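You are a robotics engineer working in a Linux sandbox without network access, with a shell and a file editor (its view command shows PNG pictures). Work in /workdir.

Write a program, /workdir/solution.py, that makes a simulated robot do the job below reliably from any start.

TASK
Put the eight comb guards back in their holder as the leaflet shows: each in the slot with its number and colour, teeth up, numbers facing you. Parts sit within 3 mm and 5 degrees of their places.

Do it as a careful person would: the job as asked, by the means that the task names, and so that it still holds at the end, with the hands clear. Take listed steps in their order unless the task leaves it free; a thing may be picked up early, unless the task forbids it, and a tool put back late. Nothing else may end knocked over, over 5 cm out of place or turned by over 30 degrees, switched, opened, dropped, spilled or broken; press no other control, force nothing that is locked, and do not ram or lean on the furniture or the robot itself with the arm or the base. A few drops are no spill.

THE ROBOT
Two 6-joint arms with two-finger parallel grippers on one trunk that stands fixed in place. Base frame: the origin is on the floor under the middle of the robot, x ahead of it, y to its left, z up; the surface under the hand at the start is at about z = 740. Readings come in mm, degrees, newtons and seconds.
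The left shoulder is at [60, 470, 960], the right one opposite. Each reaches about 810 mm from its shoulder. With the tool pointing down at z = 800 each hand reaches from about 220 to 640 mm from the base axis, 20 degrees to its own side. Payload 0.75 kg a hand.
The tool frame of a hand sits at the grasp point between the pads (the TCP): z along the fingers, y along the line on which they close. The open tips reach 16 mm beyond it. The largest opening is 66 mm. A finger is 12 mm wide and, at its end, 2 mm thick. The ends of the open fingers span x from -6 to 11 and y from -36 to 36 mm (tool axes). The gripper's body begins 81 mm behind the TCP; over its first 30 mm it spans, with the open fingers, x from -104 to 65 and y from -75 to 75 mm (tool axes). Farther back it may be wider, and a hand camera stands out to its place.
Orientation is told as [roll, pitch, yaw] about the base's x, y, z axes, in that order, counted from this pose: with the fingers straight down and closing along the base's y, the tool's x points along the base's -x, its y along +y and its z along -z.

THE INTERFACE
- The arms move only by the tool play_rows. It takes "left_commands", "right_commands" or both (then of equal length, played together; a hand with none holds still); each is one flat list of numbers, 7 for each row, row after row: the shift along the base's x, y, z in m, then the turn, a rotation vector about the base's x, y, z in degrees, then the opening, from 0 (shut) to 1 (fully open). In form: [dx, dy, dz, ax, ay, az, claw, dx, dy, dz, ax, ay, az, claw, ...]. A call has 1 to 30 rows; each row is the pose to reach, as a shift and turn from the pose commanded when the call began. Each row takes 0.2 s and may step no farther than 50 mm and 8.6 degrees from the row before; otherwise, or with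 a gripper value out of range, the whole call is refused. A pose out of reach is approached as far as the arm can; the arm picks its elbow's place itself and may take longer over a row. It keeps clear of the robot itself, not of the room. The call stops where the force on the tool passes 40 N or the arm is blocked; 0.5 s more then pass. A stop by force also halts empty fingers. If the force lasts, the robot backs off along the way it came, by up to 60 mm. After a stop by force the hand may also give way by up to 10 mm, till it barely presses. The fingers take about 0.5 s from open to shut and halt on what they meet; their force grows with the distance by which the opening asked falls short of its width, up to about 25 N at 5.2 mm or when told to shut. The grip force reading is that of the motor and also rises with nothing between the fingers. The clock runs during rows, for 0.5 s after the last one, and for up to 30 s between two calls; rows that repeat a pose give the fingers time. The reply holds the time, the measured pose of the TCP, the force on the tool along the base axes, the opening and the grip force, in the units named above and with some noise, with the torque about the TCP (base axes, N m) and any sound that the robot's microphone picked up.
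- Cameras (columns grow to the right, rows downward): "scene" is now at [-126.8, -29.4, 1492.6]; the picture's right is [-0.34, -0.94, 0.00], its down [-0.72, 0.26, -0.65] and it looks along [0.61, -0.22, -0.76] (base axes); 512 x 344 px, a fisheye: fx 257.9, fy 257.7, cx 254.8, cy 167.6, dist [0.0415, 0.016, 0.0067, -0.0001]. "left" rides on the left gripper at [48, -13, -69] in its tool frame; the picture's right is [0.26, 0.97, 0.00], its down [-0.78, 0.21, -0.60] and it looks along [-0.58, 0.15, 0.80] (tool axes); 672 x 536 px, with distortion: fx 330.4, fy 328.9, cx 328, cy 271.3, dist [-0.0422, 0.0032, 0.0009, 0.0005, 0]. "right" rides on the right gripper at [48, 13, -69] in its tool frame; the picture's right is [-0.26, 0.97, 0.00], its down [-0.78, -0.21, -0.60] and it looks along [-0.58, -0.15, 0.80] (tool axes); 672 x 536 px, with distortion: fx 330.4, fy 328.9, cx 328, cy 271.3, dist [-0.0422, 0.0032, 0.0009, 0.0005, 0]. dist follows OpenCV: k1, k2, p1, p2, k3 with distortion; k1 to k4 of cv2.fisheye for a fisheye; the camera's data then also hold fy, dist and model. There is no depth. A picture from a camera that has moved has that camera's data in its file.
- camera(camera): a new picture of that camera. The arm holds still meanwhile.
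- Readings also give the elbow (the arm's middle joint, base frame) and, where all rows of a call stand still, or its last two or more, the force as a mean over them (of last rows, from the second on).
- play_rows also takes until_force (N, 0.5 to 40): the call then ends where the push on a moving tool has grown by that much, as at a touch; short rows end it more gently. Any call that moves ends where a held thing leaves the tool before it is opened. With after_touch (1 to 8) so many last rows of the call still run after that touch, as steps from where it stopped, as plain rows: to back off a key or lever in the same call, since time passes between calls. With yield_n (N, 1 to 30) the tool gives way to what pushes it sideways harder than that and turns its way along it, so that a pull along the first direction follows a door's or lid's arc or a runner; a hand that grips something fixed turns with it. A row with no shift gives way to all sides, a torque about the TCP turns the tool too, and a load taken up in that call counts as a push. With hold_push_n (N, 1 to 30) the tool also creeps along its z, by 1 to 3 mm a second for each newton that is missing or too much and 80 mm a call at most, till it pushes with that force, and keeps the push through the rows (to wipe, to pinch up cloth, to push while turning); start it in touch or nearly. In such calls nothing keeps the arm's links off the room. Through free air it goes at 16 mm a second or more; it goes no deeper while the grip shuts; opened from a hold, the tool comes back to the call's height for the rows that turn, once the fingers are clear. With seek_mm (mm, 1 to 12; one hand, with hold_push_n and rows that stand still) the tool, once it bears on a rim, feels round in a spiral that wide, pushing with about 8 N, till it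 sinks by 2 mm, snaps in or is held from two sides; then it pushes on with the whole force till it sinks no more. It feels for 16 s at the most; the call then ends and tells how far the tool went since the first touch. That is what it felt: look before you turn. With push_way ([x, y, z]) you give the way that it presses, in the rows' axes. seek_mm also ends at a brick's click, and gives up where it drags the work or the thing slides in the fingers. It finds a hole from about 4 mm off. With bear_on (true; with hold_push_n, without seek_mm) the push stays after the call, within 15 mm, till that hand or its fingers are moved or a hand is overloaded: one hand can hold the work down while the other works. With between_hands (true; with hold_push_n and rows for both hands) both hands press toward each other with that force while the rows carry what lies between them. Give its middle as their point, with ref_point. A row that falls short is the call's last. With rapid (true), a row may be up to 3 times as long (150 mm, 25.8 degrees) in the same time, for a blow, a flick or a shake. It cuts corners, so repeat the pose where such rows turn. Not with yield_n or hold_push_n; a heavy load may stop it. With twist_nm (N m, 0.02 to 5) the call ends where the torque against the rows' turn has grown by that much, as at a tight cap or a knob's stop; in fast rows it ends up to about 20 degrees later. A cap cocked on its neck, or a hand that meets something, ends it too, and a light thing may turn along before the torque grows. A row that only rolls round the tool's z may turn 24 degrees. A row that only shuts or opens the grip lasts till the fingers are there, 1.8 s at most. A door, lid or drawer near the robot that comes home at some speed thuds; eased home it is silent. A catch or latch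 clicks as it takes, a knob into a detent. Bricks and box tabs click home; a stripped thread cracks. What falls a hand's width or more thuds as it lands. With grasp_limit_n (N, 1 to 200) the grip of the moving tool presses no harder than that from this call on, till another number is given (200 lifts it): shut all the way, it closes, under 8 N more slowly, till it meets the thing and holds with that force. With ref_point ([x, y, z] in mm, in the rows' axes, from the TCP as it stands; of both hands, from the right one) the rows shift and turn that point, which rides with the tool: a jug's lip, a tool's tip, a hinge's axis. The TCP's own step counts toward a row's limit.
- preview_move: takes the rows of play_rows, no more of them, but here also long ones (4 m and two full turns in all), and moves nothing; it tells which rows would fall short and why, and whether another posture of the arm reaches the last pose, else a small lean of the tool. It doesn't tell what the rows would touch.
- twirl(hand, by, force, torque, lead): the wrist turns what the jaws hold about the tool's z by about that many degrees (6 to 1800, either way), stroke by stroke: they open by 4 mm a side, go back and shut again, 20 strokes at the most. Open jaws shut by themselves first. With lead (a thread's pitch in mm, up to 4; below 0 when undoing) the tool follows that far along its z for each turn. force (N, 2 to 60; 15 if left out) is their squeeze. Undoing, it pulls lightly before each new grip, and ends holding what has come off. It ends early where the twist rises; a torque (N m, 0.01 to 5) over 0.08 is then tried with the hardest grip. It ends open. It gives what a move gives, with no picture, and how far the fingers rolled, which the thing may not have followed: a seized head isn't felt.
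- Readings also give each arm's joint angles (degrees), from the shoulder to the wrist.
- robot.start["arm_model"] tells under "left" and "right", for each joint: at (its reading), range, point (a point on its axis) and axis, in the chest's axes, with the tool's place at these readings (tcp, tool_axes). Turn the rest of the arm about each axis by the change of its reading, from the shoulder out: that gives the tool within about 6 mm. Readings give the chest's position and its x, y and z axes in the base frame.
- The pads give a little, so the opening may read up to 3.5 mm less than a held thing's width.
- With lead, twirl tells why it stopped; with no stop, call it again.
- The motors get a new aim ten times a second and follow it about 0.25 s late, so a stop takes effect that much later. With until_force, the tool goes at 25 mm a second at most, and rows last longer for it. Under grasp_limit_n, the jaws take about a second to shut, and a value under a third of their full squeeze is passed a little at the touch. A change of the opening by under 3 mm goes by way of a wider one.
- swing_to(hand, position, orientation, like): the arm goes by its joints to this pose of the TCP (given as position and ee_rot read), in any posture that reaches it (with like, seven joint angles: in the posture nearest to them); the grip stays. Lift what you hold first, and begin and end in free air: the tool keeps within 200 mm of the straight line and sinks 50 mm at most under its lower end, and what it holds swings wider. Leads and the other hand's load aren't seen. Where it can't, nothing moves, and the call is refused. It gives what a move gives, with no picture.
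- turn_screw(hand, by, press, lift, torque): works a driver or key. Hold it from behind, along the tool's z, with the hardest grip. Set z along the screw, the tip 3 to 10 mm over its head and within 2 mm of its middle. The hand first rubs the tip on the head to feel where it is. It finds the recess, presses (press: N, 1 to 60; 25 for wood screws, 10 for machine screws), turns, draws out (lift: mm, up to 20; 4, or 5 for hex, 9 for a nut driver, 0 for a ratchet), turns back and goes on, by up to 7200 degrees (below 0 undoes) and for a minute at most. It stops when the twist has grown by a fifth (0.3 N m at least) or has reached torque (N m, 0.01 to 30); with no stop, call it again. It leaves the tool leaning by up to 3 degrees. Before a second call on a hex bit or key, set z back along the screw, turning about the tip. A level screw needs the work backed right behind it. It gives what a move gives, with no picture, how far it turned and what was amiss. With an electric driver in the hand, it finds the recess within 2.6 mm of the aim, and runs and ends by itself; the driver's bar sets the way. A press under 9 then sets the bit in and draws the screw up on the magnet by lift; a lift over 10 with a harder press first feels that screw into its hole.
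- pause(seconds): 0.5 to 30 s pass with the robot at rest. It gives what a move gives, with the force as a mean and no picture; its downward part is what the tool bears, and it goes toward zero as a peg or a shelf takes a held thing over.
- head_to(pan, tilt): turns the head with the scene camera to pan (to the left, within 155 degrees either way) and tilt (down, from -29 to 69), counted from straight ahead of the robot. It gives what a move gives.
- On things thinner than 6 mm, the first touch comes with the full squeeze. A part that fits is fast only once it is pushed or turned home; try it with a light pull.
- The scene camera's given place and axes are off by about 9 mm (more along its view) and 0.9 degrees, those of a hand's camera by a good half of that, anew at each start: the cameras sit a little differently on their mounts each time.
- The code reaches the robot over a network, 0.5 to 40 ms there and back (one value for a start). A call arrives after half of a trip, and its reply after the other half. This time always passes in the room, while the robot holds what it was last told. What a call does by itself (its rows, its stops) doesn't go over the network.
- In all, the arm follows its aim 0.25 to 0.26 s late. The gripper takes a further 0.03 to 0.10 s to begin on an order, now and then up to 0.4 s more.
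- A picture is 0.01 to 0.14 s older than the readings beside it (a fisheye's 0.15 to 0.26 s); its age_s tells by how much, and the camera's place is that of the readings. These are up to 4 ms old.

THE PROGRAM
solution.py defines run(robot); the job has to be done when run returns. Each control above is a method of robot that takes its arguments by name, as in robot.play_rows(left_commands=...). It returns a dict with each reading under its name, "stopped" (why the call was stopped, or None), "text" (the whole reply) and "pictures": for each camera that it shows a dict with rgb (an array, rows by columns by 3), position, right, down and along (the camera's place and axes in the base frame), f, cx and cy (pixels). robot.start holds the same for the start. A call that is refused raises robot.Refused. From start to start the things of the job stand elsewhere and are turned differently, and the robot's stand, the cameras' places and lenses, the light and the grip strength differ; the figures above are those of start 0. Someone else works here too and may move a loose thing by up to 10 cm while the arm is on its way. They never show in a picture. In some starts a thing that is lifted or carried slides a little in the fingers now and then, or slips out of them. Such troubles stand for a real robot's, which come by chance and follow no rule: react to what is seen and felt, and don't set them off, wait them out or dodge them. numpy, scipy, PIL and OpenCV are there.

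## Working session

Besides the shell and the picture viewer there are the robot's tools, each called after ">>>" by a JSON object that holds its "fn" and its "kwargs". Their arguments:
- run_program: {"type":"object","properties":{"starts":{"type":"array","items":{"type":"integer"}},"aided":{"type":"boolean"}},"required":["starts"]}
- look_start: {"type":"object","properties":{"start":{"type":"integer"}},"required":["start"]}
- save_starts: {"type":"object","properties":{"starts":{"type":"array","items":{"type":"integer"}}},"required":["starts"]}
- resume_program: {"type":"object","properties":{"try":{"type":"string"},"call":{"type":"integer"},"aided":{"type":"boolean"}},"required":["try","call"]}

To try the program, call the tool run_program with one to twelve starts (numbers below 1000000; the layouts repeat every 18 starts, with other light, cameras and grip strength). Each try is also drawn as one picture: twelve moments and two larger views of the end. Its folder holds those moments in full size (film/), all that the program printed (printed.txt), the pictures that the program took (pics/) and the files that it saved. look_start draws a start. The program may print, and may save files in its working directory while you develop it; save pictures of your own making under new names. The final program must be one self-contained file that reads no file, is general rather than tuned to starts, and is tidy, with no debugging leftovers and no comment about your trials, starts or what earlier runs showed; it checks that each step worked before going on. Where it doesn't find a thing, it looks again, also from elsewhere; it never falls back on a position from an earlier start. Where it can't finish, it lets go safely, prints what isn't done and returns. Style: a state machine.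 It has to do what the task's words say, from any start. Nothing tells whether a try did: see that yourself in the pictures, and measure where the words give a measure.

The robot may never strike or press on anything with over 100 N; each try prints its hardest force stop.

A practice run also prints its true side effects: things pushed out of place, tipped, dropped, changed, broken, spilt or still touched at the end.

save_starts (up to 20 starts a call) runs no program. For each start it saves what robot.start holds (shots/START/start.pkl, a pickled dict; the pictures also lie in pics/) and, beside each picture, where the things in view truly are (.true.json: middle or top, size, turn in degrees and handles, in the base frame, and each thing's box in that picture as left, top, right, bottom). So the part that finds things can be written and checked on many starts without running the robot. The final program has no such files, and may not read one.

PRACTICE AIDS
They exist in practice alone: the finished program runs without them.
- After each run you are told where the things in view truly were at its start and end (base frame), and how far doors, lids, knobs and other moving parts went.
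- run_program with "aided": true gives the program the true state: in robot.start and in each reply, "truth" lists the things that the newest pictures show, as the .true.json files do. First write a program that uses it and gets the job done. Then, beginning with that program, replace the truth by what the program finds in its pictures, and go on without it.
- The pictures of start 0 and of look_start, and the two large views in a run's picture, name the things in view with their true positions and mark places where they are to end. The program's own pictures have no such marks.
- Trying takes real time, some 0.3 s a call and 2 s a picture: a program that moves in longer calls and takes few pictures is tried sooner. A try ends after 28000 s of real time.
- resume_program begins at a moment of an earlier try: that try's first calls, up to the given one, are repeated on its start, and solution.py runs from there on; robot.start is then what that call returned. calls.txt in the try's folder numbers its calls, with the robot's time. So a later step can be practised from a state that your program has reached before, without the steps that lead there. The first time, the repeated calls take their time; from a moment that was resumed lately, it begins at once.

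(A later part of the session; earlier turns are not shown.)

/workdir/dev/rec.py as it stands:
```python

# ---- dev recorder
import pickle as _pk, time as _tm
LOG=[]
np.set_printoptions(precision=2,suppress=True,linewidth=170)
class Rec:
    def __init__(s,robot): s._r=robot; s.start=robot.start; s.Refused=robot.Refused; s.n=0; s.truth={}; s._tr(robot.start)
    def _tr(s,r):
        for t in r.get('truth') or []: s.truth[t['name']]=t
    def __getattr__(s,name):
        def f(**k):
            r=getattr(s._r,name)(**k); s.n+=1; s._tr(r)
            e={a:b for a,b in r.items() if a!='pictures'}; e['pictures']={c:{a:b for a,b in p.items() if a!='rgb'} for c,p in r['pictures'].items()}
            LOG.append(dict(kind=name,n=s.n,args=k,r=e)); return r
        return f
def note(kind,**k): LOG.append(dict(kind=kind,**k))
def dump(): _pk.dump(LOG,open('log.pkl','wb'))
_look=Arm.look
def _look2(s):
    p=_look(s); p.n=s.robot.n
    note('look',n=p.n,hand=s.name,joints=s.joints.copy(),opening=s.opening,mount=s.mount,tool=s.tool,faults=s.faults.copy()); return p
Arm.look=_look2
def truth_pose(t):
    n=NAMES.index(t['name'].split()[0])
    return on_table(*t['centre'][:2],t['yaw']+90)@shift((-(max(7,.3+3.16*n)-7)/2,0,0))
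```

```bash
        if not views:
            return None
        _, arm, tool = min(views, key=lambda view: view[0])
        self.travel(arm, arm.aim(tool))
        if arm.opening < SNUG:
            arm.set_opening(66)
        return arm.look()

    def missing(self):
        order = sorted(LEAFLET_ORDER, key=lambda number: NAMES[number] == "white")
        return [number for number in order if number not in self.room.guards and self.searches[number] < 2]

    def forget(self, number):
        if number in self.room.guards:
            self.hints[number] = [middle_of(self.room.guards.pop(number))]
        self.room.seated.discard(number)

    def is_explained(self, point):
        return any(length(point - middle_of(place)) < 45 for place in self.room.guards.values())

    def spotter(self, picture, number):
        return Spotter(picture, number, self.room.things(without=[number]))

    def accept(self, number, place):
        self.room.guards[number], self.hints[number] = settled(number, place), []

    def fits_at(self, picture, number, point):
        """The best fit of a guard near this point, and how much better it is than any that is turned otherwise."""
        spotter = self.spotter(picture, number)
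        fits = spotter.search(point, rests(number)[:1])
        if fits[0].share < SURE + 0.05:
            fits = sorted(fits + spotter.search(point, rests(number)[1:]), key=lambda fit: -fit.share)
        best = fits[0]
        if not spotter.has_its_colour(best.pose) or best.seen < 150:
            best = replace(best, met=0)
        return best, best.share - max((fit.share for fit in fits if unlike(fit.pose, best.pose)[0] > 25), default=0)

    def notice(self, picture, but=None):
        """Take note of missing guards in a hand's picture: of those that are plain to see, and of hints."""
        for number in self.missing() if picture is not None else ():
            points = patches(picture, number, self.room)[:2]
            self.hints[number] += [point for point in points if length(point - picture.camera[:3, 3]) < 480]
            for point in points if number != but else ():
                if (length(point - picture.camera[:3, 3]) < 270 and picture.shows(picture.project(point[None]), 60)[0]
                        and not self.is_explained(point)):
                    fit, lead = self.fits_at(picture, number, point)
                    if fit.share > SURE + 0.05 and lead > 0.12:
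                        self.accept(number, fit.pose)
                        break

    def examine(self, number, point):
        """Look at this point from up to three sides till the guard's pose is plain."""
        rays, looks, facing = [], [], None
        for _ in range(3):
            picture = self.look_at(point, 185, facing, rays)
            if picture is None:
                break
            rays.append(picture.camera[:3, 2])
            self.notice(picture, but=number)
            near = [other for other in patches(picture, number, self.room) if length(other - point) < 70]
            if not near and not looks:
                return
            if near and length(near[0] - self.room.slot(number)[:3, 3]) < 70 and self.check_seat(picture, number):
                return
            point = near[0] if near else point
            fit, lead = self.fits_at(picture, number, point)
            if fit.share > SURE and lead > 0.08:
                return self.accept(number, fit.pose)
            if fit.share < FAINT and self.is_explained(point) and len(looks) > 0:
                return
            looks.append((fit, picture, point))
            facing = fit.pose[:3, 0] if abs(fit.pose[2, 0]) < 0.5 else None
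        looks.sort(key=lambda look: -look[0].share)
        fits = [look[0] for look in looks]
        for _, picture, point in looks[:2]:
            if max(fit.share for fit in fits) < SURE - 0.05:
                spotter = self.spotter(picture, number)
                fits += [fit for fit in spotter.search_anyhow(point)[:1] if fit.seen > 150 and spotter.has_its_colour(fit.pose)]
        best = max(fits, key=lambda fit: fit.share, default=None)
        if best is not None and best.share > LIKELY:
            self.accept(number, best.pose)

    def sight_guard(self, picture, number, expected):
        """The pose of a guard that the hand is near; if it isn't there, that is a setback."""
        spotter = self.spotter(picture, number)
        level = any(angle_between(expected[2, :3], rest[2, :3]) < 4 for rest in rests(number))
        fit = spotter.track(expected, Z, (-16, -8, 0, 8, 16), level)
        if number < 3 and expected[2, 2] > 0.9:
            other = spotter.track(turned(fit.pose, Z, 180), Z, (0,), level, enough=0)
            fit = other if other.share > fit.share + 0.05 else fit
        if fit.share < FAINT or not spotter.has_its_colour(fit.pose):
            self.forget(number)
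            self.notice(picture)
            raise Setback(f"the {NAMES[number]} guard isn't where it was")
        self.accept(number, fit.pose)
        return fit.pose

    def sight_holder_near(self, picture, guards):
        """The holder's pose as this picture shows it, which differs from the known one by the arm's error."""
        blockers = [(solid, place) for number, place in guards.items() for solid in guard_solids(number)]
        fit = fit_shape(picture, holder_shape(), self.room.holder, (7, 5, 3, 2, 2), (0.5, 1.5), blockers, level=True)
        return fit.pose if fit.share > FAINT else self.room.holder

    def lose_hold(self):
        move = self.move
        self.room.guards[move.number] = move.arm.tool @ inverse(move.grasp.hold)
        self.forget(move.number)
        self.hints[move.number][0][2] = TABLE + 15
        self.holding = False

    def check_hold(self):
        """See how the guard sits in the fingers; gives the picture and whether it has slid."""
        move, arm = self.move, self.move.arm
        if arm.opening < move.grasp.width - 7:
            self.lose_hold()
            raise Setback(f"the {NAMES[move.number]} guard has slipped out")
        picture, expected = arm.look(), arm.tool @ inverse(move.grasp.hold)
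        spotter = self.spotter(picture, move.number)
        fit = spotter.track(expected, arm.tool[:3, 1], (-40, -30, -20, -12, -6, 0, 6, 12, 20, 30, 40), enough=0.5)
        if fit.share < FAINT:
            return picture, False
        move.grasp = replace(move.grasp, hold=inverse(fit.pose) @ arm.tool)
        return picture, max(unlike(fit.pose, expected)) > 4

    def check_seat(self, picture, number, glance=False):
        """Whether the guard is seen to stand in its slot; at a glance, only a plain fault counts."""
        if picture is None:
            return True
        seat = self.sight_holder_near(picture, {**self.room.guards, number: self.room.slot(number)}) @ slot(number)
        spotter = self.spotter(picture, number)
        fit = spotter.track(seat, seat[:3, 1], (-30, -20, -10, 0, 10, 20, 30), enough=LIKELY)
        degrees, mm = unlike(fit.pose, seat)
        coloured = spotter.has_its_colour(fit.pose)
        if (degrees < 4 and mm < 2.8 and fit.share > FAINT and coloured) or (glance and fit.share < SURE and coloured):
            self.room.guards[number] = self.room.slot(number)
            self.room.seated.add(number)
            return True
        self.forget(number)
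        if fit.share > LIKELY and coloured:
            self.accept(number, fit.pose)
        return False


def run(robot):
    Job(robot).run()
E
cat > dev/log.py <<'E'
# ---- dev tracing
def _d(m):
    if m is None or m.grasp is None: return str(m)
    h=m.grasp.hold; p=carry(h,PINCH[None])[0]; w=m.grasp.opening!=NARROW
    return '%s %s %s%d@%d%s o%d >%s'%(NAMES[m.number],m.arm.name,'W' if w else 'T',round(np.degrees(np.arctan2(h[0 if w else 1,2],-h[2,2]))),round(p[2]),'u' if h[2,0]<0 else 'o',m.grasp.opening,'SLOT' if m.to_slot else '(%d,%d)'%tuple(m.target[:2,3]))+' [%.1f]'%m.cost
_T=open('trace.txt','w'); _R=[None]
def tr(*a): print('%3d'%_R[0].n,*a,file=_T,flush=True)
def _wrap(cls,name,after):
    f=getattr(cls,name)
    def g(s,*a,**k):
        t=_tm.process_time()
        try: r=f(s,*a,**k)
        except Exception as e:
            if cls is Job and not a: tr('!!',name,repr(e))
            raise
        after(s,a,k,r,_tm.process_time()-t); return r
    g.__name__=name; setattr(cls,name,g)
_f1=lambda v:' '.join('%.1f'%x for x in v)
for _n in 'find_holder calibrate overview search approach grip carry set_down insert release recover inspect'.split():
    _wrap(Job,_n,lambda s,a,k,r,t,n=_n:(tr(n,'->',r and r.__name__,'%.0fs'%t,_d(s.move) if n=='carry' else ('open %.1f'%s.move.arm.opening if n=='grip' else ('dz %.1f'%s.height_in_slot() if n=='set_down' else ''))),note('state',name=n,n=_R[0].n,room=s.room and dict(H=s.room.holder,L=s.room.leaflet,sides=s.room.sides,G=dict(s.room.guards),seated=set(s.room.seated)))))
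_wrap(Job,'choose',lambda s,a,k,r,t:tr('== choose',r.__name__,_d(s.move),'*' if s.waiting else '','%.0fs'%t))
def _trk(s,a,k,r,t):
    tr('   track',s.picture.n,NAMES[s.number],'%.2f/%d'%(r.share,r.seen),_f1(gap(a[0]@shift(MIDDLE),r.pose@shift(MIDDLE))),'%.1fs'%t); note('fit',n=s.picture.n,what=s.number,pose=r.pose,expected=a[0],share=r.share,blockers=[(b.corners,p) for b,p in s.blockers],wood=s.picture.wood)
_wrap(Spotter,'track',_trk)
_wrap(Spotter,'search_anyhow',lambda s,a,k,r,t:tr('   anyhow',s.picture.n,NAMES[s.number],'%.2f'%r[0].share,_f1(middle_of(r[0].pose)),_f1(r[0].pose[2,:3]),'%.0fs'%t))
def _fa(s,a,k,r,t):
    tr('   fits_at',a[0].n,NAMES[a[1]],'%.2f lead %.2f'%(r[0].share,r[1]),_f1(middle_of(r[0].pose)),'up',_f1(r[0].pose[2,:3]),'%.1fs'%t); note('fit',n=a[0].n,what=a[1],pose=r[0].pose,share=r[0].share,wood=a[0].wood)
_wrap(Job,'fits_at',_fa)
_wrap(Job,'hold_over_slot',lambda s,a,k,r,t:tr('  over',a,_f1(r[0]),r[1],'q',_f1(s.move.arm.joints[1:3])))
_wrap(Job,'check_seat',lambda s,a,k,r,t:tr('  seat',NAMES[a[1]],r))
_wrap(Job,'forget',lambda s,a,k,r,t:tr('  forget',NAMES[a[0]]))
_wrap(Job,'learn_faults',lambda s,a,k,r,t:tr('  faults',len(r),_f1(s.room.holder[:2,3])))
_fs=fit_shape
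def fit_shape(picture,shape,place,*a,**k):
    r=_fs(picture,shape,place,*a,**k)
    if shape is holder_shape() and k.get('level'):
        tr('   holder',picture.n,'%.2f/%d'%(r.share,r.seen),_f1(gap(place,r.pose))); note('hfit',n=picture.n,pose=r.pose)
    return r
def run(robot):
    robot=Rec(robot); _R[0]=robot
    try: Job(robot).run()
    finally: dump(); print('cpu %.0f'%_tm.process_time())
E
dev/mk.sh dev/log.py; python3 -m pyflakes solution.py 2>/dev/null | head; python3 tmp/p1.py 0 13 | cut -c1-200
```

```text
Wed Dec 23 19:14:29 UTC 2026
0 13 17s oL:W30@38u>S[0.2] bR:W0@38o>(310,-80)[1.3] bL:W50@45u>S[0.2] rL:W0@38o>(410,320)[1.7] rL:W60@45u>S[0.6] wR:W30@38u>S[0.5] yR:W10@38u>(360,-80)[1.1] yL:W30@38u>S[0.0] tL:W-10@38u>(410,80)[1.0]
13 12 15s oL:W-10@38u>(410,400)[1.0] *bL:T45@50o>(260,240)[3.5] oL:W40@38u>S[0.0] bL:W50@45u>S[0.3] rL:W60@45u>S[0.9] wR:W50@38u>S[0.6] yR:W10@38u>(360,-80)[1.1] yL:W30@38u>S[0.0] tL:W30@38u>S[0.2] pR
```

```bash
cd /workdir && wc -l src/*.py dev/*.py && cat dev/mk.sh && cat src/a_geometry.py src/b_shapes.py
```

```text
   187 src/a_geometry.py
   173 src/b_shapes.py
   242 src/c_vision.py
   190 src/d_finding.py
   120 src/e_arm.py
   140 src/f_room.py
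   226 src/g_plan.py
   535 src/h_job.py
    19 dev/e1.py
    37 dev/e2.py
    11 dev/e3.py
    22 dev/e4.py
    13 dev/e5.py
    27 dev/e6.py
    65 dev/e7.py
    23 dev/e8.py
    13 dev/e9.py
    30 dev/explib.py
    56 dev/kin.py
    57 dev/lib.py
    42 dev/log.py
    39 dev/mot.py
    25 dev/rec.py
   108 dev/shape.py
    27 dev/vis.py
  2427 total
#!/bin/sh
cd /workdir; cat src/*.py dev/rec.py "$@" > solution.py
"""Put the eight comb guards into their holder.

Lengths are in mm and angles in degrees; a pose is a 4 x 4 matrix.
"""
from dataclasses import dataclass, field, replace
from functools import cached_property, lru_cache

import cv2
import numpy as np
from scipy.optimize import least_squares, linear_sum_assignment
from scipy.spatial import ConvexHull
from scipy.spatial.transform import Rotation

TABLE = 740.0
SIDES = {"left": 1, "right": -1}
X, Y, Z = np.eye(3)


# ---------------------------------------------------------------- poses

def turn(vector):
    """Rotation matrices from rotation vectors."""
    vector = np.asarray(vector, float)
    matrices = Rotation.from_rotvec(vector.reshape(-1, 3), degrees=True).as_matrix()
    return matrices.reshape(vector.shape[:-1] + (3, 3))


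def about(axis, angle):
    cross, angle = np.cross(np.eye(3), axis), np.radians(angle)[..., None, None]
    return np.eye(3) + np.sin(angle) * cross + (1 - np.cos(angle)) * (cross @ cross)


def turn_of(matrix):
    """Rotation vectors from rotation matrices or poses."""
    vectors = Rotation.from_matrix(matrix[..., :3, :3].reshape(-1, 3, 3)).as_rotvec(degrees=True)
    return vectors.reshape(matrix.shape[:-2] + (3,))


def pose(axes=np.eye(3), place=(0, 0, 0)):
    result = np.zeros(np.broadcast_shapes(np.shape(axes)[:-2], np.shape(place)[:-1]) + (4, 4))
    result[..., :3, :3], result[..., :3, 3], result[..., 3, 3] = axes, place, 1
    return result


def shift(place):
    return pose(place=place)


def inverse(frame):
    return np.linalg.inv(frame)


def carry(frame, points):
    """The points, given in the frame, in the coordinates that the frame is given in."""
    return points @ np.swapaxes(frame[..., :3, :3], -1, -2) + frame[..., None, :3, 3]


def nudge(step):
    """A small pose from a rotation vector and a shift."""
    return pose(turn(step[..., :3]), step[..., 3:])


def gap(start, end):
    """The rotation vector and shift from start to end, in the axes of start."""
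    between = inverse(start) @ end
    return np.concatenate([turn_of(between), between[..., :3, 3]], -1)


def on_table(x, y, yaw):
    return pose(about(Z, yaw), np.stack(np.broadcast_arrays(x, y, TABLE), -1))


def length(vectors):
    return np.linalg.norm(vectors, axis=-1)


def unit(vectors):
    return vectors / (length(vectors)[..., None] + 1e-12)


def angle_between(first, second):
    return np.degrees(np.arccos(np.clip((unit(first) * unit(second)).sum(-1), -1, 1)))


def straight(start, end, step=10.0, degrees=3.0):
    """Poses along the straight way from start (left out) to end."""
    rotation = turn_of(end[:3, :3] @ start[:3, :3].T)
    way = end[:3, 3] - start[:3, 3]
    count = int(max(length(way) / step, length(rotation) / degrees)) + 1
    parts = np.arange(1, count + 1)[:, None] / count
    return pose(turn(parts * rotation) @ start[:3, :3], start[:3, 3] + parts * way)


# ---------------------------------------------------------------- kinematics

ELBOW, FOREARM, HAND = np.array([59.55, 0, 300]), 300.0, 199.7
DOWN = np.diag([-1.0, 1.0, -1.0])
LOWEST = np.array([-100, -60, 24, -168, 14, -168])
HIGHEST = np.array([140, 69.5, 170, 168, 122, 168])
STOPS = np.array([(-173, -102, 19, -173, 3, -173), (173, 69.7, 176, 173, 125, 173)])


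def shoulder(side):
    return np.array([60.0, 470.0 * side, 960.0])


def chain(side, joints):
    """Points on the six joint axes, the axes, and the pose of the tool."""
    q = np.moveaxis(np.asarray(joints, float), -1, 0)
    base = about(Z, -side * q[0])
    upper = base @ about(Y, q[1])
    fore = upper @ about(Y, q[2])
    rolled = fore @ about(Z, -side * q[3])
    hand = rolled @ about(Y, q[4])
    elbow = shoulder(side) + upper @ ELBOW
    wrist = elbow + FOREARM * fore[..., 2]
    start = np.broadcast_to(shoulder(side), elbow.shape)
    points = np.stack([start, start, elbow, wrist, wrist, wrist], -2)
    axes = np.stack([-side * base[..., 2], base[..., 1], base[..., 1],
                     -side * fore[..., 2], rolled[..., 1], -side * hand[..., 2]], -2)
    return points, axes, pose(hand @ about(Z, -side * q[5]), wrist + HAND * hand[..., 2])


def tool_at(side, joints):
    return chain(side, joints)[2]


def joints_for(side, tool):
    """Joint angles for poses of the tool; the elbow is straight for those out of reach."""
    wrist = tool[..., :3, 3] - HAND * tool[..., :3, 2] - shoulder(side)
    upper, offset = length(ELBOW), np.arctan2(ELBOW[0], ELBOW[2])
    bend = np.arccos(np.clip((length(wrist) ** 2 - upper ** 2 - FOREARM ** 2) / (2 * upper * FOREARM), -1, 1))
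    heading = np.arctan2(wrist[..., 1], wrist[..., 0])
    lean = (np.arctan2(length(wrist[..., :2]), wrist[..., 2])
            - np.arctan2(FOREARM * np.sin(bend), upper + FOREARM * np.cos(bend)))
    fore = about(Z, np.degrees(heading)) @ about(Y, np.degrees(lean + bend))
    rest = np.swapaxes(fore, -1, -2) @ tool[..., :3, :3]
    return np.degrees(np.stack([-side * heading, lean - offset, bend + offset,
                                -side * np.arctan2(rest[..., 1, 2], rest[..., 0, 2]),
                                np.arccos(np.clip(rest[..., 2, 2], -1, 1)),
                                -side * np.arctan2(rest[..., 2, 1], -rest[..., 2, 0])], -1))


def leeway(joints):
    """How far the joints are from the ends of their working ranges."""
    return np.minimum(joints - LOWEST, HIGHEST - joints).min(-1)


def levers(side, joints):
    """Lever arms of gravity (m) about each joint, for weights at the elbow, the wrist and the hand."""
    points, axes, tool = chain(side, joints)
    weights = points[..., 2, :], points[..., 3, :], points[..., 3, :] + 100 * tool[..., :3, 2]
    return [(np.cross(weight[..., None, :] - points, -Z) * axes).sum(-1) / 1000 for weight in weights]


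# What the readings can be off by: six joint zeros, then turn and shift of the arm's base and of its hand.
FAULT_DOUBT = np.array([1.0, 0.6, 0.6, 2.5, 2.5, 2.5, 0.5, 0.6, 0.1, 5, 4, 6, 0.15, 0.15, 0.15, 0.7, 0.7, 1.0])


def true_tool(side, joints, faults):
    base = shift(shoulder(side)) @ nudge(faults[6:12]) @ shift(-shoulder(side))
    return base @ tool_at(side, joints + faults[:6]) @ nudge(faults[12:])


def solve_faults(holder, sightings):
    """The holder's pose, each side's faults and the worst miss of each sighting.

    A sighting is a side, its joint readings and the holder's pose in the tool frame.
    """
    sides, joints, views = map(np.array, zip(*sightings))
    doubt = np.r_[3, 40, 40, FAULT_DOUBT, FAULT_DOUBT]

    def unpack(x):
        return holder @ pose(about(Z, x[0]), (x[1], x[2], 0)), dict(zip(SIDES.values(), x[3:].reshape(2, -1)))

    def misses(x):
        place, faults = unpack(x)
        tools = np.zeros_like(views)
        for side in set(sides):
            tools[sides == side] = true_tool(side, joints[sides == side], faults[side])
        return gap(place, tools @ views) / np.repeat([0.15, 0.6], 3)

    x = np.zeros(len(doubt))
    for loss in ("linear", "soft_l1"):
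        x = least_squares(lambda x: np.r_[misses(x).ravel(), x / doubt], x, loss=loss, f_scale=2, ftol=1e-4).x
    return *unpack(x), np.abs(misses(x)).max(1)


# ---------------------------------------------------------------- shapes
# Guards and holder have x toward the back, y to the left and z up, from the middle of the underside.

NAMES = ["yellow", "teal", "pink", "green", "orange", "blue", "red", "white"]
# Each colour as seen against the table's: the middle and spread of its hue, and its least strength.
COLOURS = [(-90, 19, 0.45), (166, 27, 0.35), (52, 31, 0.35), (-138, 27, 0.35),
           (-49, 21, 0.45), (112, 23, 1.1), (-3, 23, 0.45), (120, 16, 0.35)]
LEAFLET_ORDER = [4, 5, 6, 7, 0, 1, 2, 3]
FOOT = np.array([7.0, 22.0, 26.0])
MIDDLE = np.array([0, 0, 26.0])
RIM = 12.0
LEAFLET = np.array([135.0, 210.0, 265.0])


class Solid:
    """A convex body."""

    def __init__(self, corners):
        self.corners = np.array(corners, float)
        self.planes = np.unique(ConvexHull(self.corners).equations.round(4), axis=0)

    def distance(self, points):
        """How far the points are outside at least; below zero inside."""
        return (points @ self.planes[:, :3].T + self.planes[:, 3]).max(-1)

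    def hides(self, eye, points, grow):
        room = grow - self.planes[:, 3] - self.planes[:, :3] @ eye
        rate = (points - eye) @ self.planes[:, :3].T
        part = room / np.where(np.abs(rate) < 1e-9, 1e-9, rate)
        return np.where(rate < 0, part, 0).max(1, initial=0) < np.where(rate >= 0, part, 1).min(1, initial=1)


def block(xs, ys, zs):
    return Solid([(x, y, z) for x in xs for y in ys for z in zs])


class Shape:
    """Convex bodies, and points along their edges with the edge's direction and its two faces."""

    def __init__(self, spacing):
        self.spacing = spacing
        self.solids = []
        self.edges = np.zeros((0, 4, 3))
        self.weights = np.zeros(0)

    def add_edge(self, start, end, normal, other_normal, weight=1.0):
        count = max(1, int(length(end - start) / self.spacing))
        rows = [[point, unit(end - start), normal, other_normal] for point in np.linspace(start, end, count + 2)[1:-1]]
        self.edges = np.concatenate([self.edges, rows])
        self.weights = np.r_[self.weights, np.full(count, weight)]

    def add_prism(self, outline, right, left, weight=1.0, buried=()):
        """A body with this outline in x and z; the sides listed as buried show no edges."""
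        outline = np.insert(np.array(outline, float), 1, 0, axis=1)
        following = np.roll(outline, -1, 0)
        normals = unit(np.cross(following - outline, Y))
        normals *= np.sign(((outline - outline.mean(0)) * normals).sum(1))[:, None]
        self.solids.append(Solid(np.r_[outline + right * Y, outline + left * Y]))
        for i, (start, end) in enumerate(zip(outline, following)):
            if i not in buried:
                self.add_edge(start + right * Y, end + right * Y, normals[i], -Y, weight)
                self.add_edge(start + left * Y, end + left * Y, normals[i], Y, weight)
                if (i - 1) % len(outline) not in buried:
                    self.add_edge(start + right * Y, start + left * Y, normals[i], normals[i - 1], weight)

    def add_box(self, xs, ys, zs, weight=1.0):
        self.add_prism([(xs[0], zs[0]), (xs[1], zs[0]), (xs[1], zs[1]), (xs[0], zs[1])], *ys, weight)

    def add_rectangle(self, middle, half, weight=1.0):
        corners = middle + np.array([(-1, -1, 0), (1, -1, 0), (1, 1, 0), (-1, 1, 0)]) * (*half, 0)
        for start, end in zip(corners, np.roll(corners, -1, 0)):
            self.add_edge(start, end, Z, Z, weight)

    def seen_from(self, eye):
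        """The indices of the edge points that the shape itself doesn't hide."""
        seen = np.flatnonzero(((self.edges[:, 2:] * (eye - self.edges[:, :1])).sum(2) > 0).any(1))
        for solid in self.solids:
            seen = seen[~solid.hides(eye, self.edges[seen, 0], -0.08)]
        return seen


def height_of(number):
    return 52.0 + 2 * number


@lru_cache(None)
def guard_shape(number):
    top, back = height_of(number), 0.3 + 3.16 * number
    shape = Shape(2.0)
    shape.add_box((-7.03, 7.03), (-21.93, 21.93), (0.8, FOOT[2]), 2.0)
    shape.add_prism([(-6.6, FOOT[2]), (-6.6, 35.5), (-4.1, 35.5), (-4.1, FOOT[2])], -21.65, 21.65, buried=[3])
    tooth = [(-6, FOOT[2]), (-6, top - 6), (back - 1.9, top), (back, top - 4.2), (5.9 if number else 2.5, FOOT[2])]
    for y in np.linspace(-21.55, 19.28, 8):
        shape.add_prism(tooth, y, y + 2.27, buried=[4])
    return shape


@lru_cache(None)
def guard_hull(number):
    return Solid(np.concatenate([solid.corners for solid in guard_shape(number).solids]))


@lru_cache(None)
def guard_solids(number):
    """The foot and the teeth of a guard."""
    foot, *teeth = guard_shape(number).solids
    return [block((-FOOT[0], FOOT[0]), (-FOOT[1], FOOT[1]), (0, FOOT[2])),
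            Solid(np.concatenate([tooth.corners for tooth in teeth]))]


@lru_cache(None)
def rests(number):
    """The ways a guard can rest, upright first, each with its middle over the origin."""
    corners = guard_hull(number).corners
    lean = np.degrees(np.arctan2(corners[:, 0].max() - FOOT[0], height_of(number) - 4.2))
    turns = [pose(axes) for axes in (np.eye(3), about(Y, -90), about(Y, 90 - lean), about(X, 90), about(X, -90))]
    return [shift(-carry(way, MIDDLE[None])[0] * (1, 1, 0) - carry(way, guard_solids(number)[0].corners)[:, 2].min() * Z) @ way
            for way in turns]


def slot(number):
    """Where this guard stands in the holder."""
    x, z = (-28.3, 13.0) if number < 4 else (36.2, 34.0)
    return shift((x, 90 - 60 * (number % 4), z))


@lru_cache(None)
def holder_shape():
    shape = Shape(3.0)
    shape.add_box((-64, 0), (-124.4, 124.4), (-0.5, 13))
    shape.add_box((0, 65), (-124.4, 124.4), (-0.5, 34))
    for number in range(8):
        x, y, z = slot(number)[:3, 3]
        shape.add_rectangle(np.array([x - 21.9, y - 10.4, z + 0.1]), (6.3, 10.4), 2.0)
        shape.add_box((x - 9.6, x + 9.6), (y - 25.5, y + 25.5), (z, z + RIM))
        shape.add_rectangle(np.array([x, y, z + RIM]), (7.8, 23.6))
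    return shape


@lru_cache(None)
def leaflet_shape():
    """The leaflet's face, from the middle of its lower edge."""
    shape = Shape(8.0)
    shape.add_prism([(0, 0), (LEAFLET[0], LEAFLET[2]), (LEAFLET[0], 0)], -LEAFLET[1], LEAFLET[1], buried=[1, 2])
    for z in (0, 1):
        shape.add_edge(LEAFLET * (z, -1, z), LEAFLET * (z, 1, z), unit(Z - X), unit(Z - X))
    return shape


HOLDER_SOLIDS = [block((-64, 0), (-124.5, 124.5), (0, 13)), block((-38, -18), (-116, 116), (0, 13 + RIM)),
                 block((0, 65), (-124.5, 124.5), (0, 34)), block((26, 46), (-116, 116), (0, 34 + RIM)),
                 block((-12, 12), (-148, 148), (0, 8))]
LEAFLET_SOLID = Solid([(x, y, z) for y in (-215, 215) for x, z in ((-10, 0), (LEAFLET[0] - 12, 272), (200, 0))])
TABLE_SOLID = block((-500, 2000), (-1500, 1500), (-300, 0))
PLATFORM_SOLID = block((-500, 200), (-1500, 1500), (0, 22))
GUARD_LAYER = block((-500, 2000), (-1500, 1500), (0, 68)), shift(TABLE * Z)
LABEL = block((-33, -12), (-26, 26), (0, 2))


def finger_edges(opening):
    """The finger edges that a hand's camera sees against the background, from end to end."""
    ends = np.array([[(9, 0, 16.66), (0, -0.17, 16.33)],
                     [(-2.85, 0.2, 13), (-16.57, 4.06, -25)],
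                     [(9.13, 4.05, 12), (15.63, 17.91, -20)]]) + opening / 2 * Y
    return np.stack([ends, ends * (1, -1, 1)])


def nominal_mount(side):
    """A hand camera's pose in the tool frame, as built."""
    axes = [[0.256 * side, -0.7757, -0.5769], [0.9667, 0.2054 * side, 0.1528 * side], [0, -0.5968, 0.8024]]
    return pose(Rotation.from_matrix(axes).as_matrix(), (48, -12.7 * side, -68.5))
```

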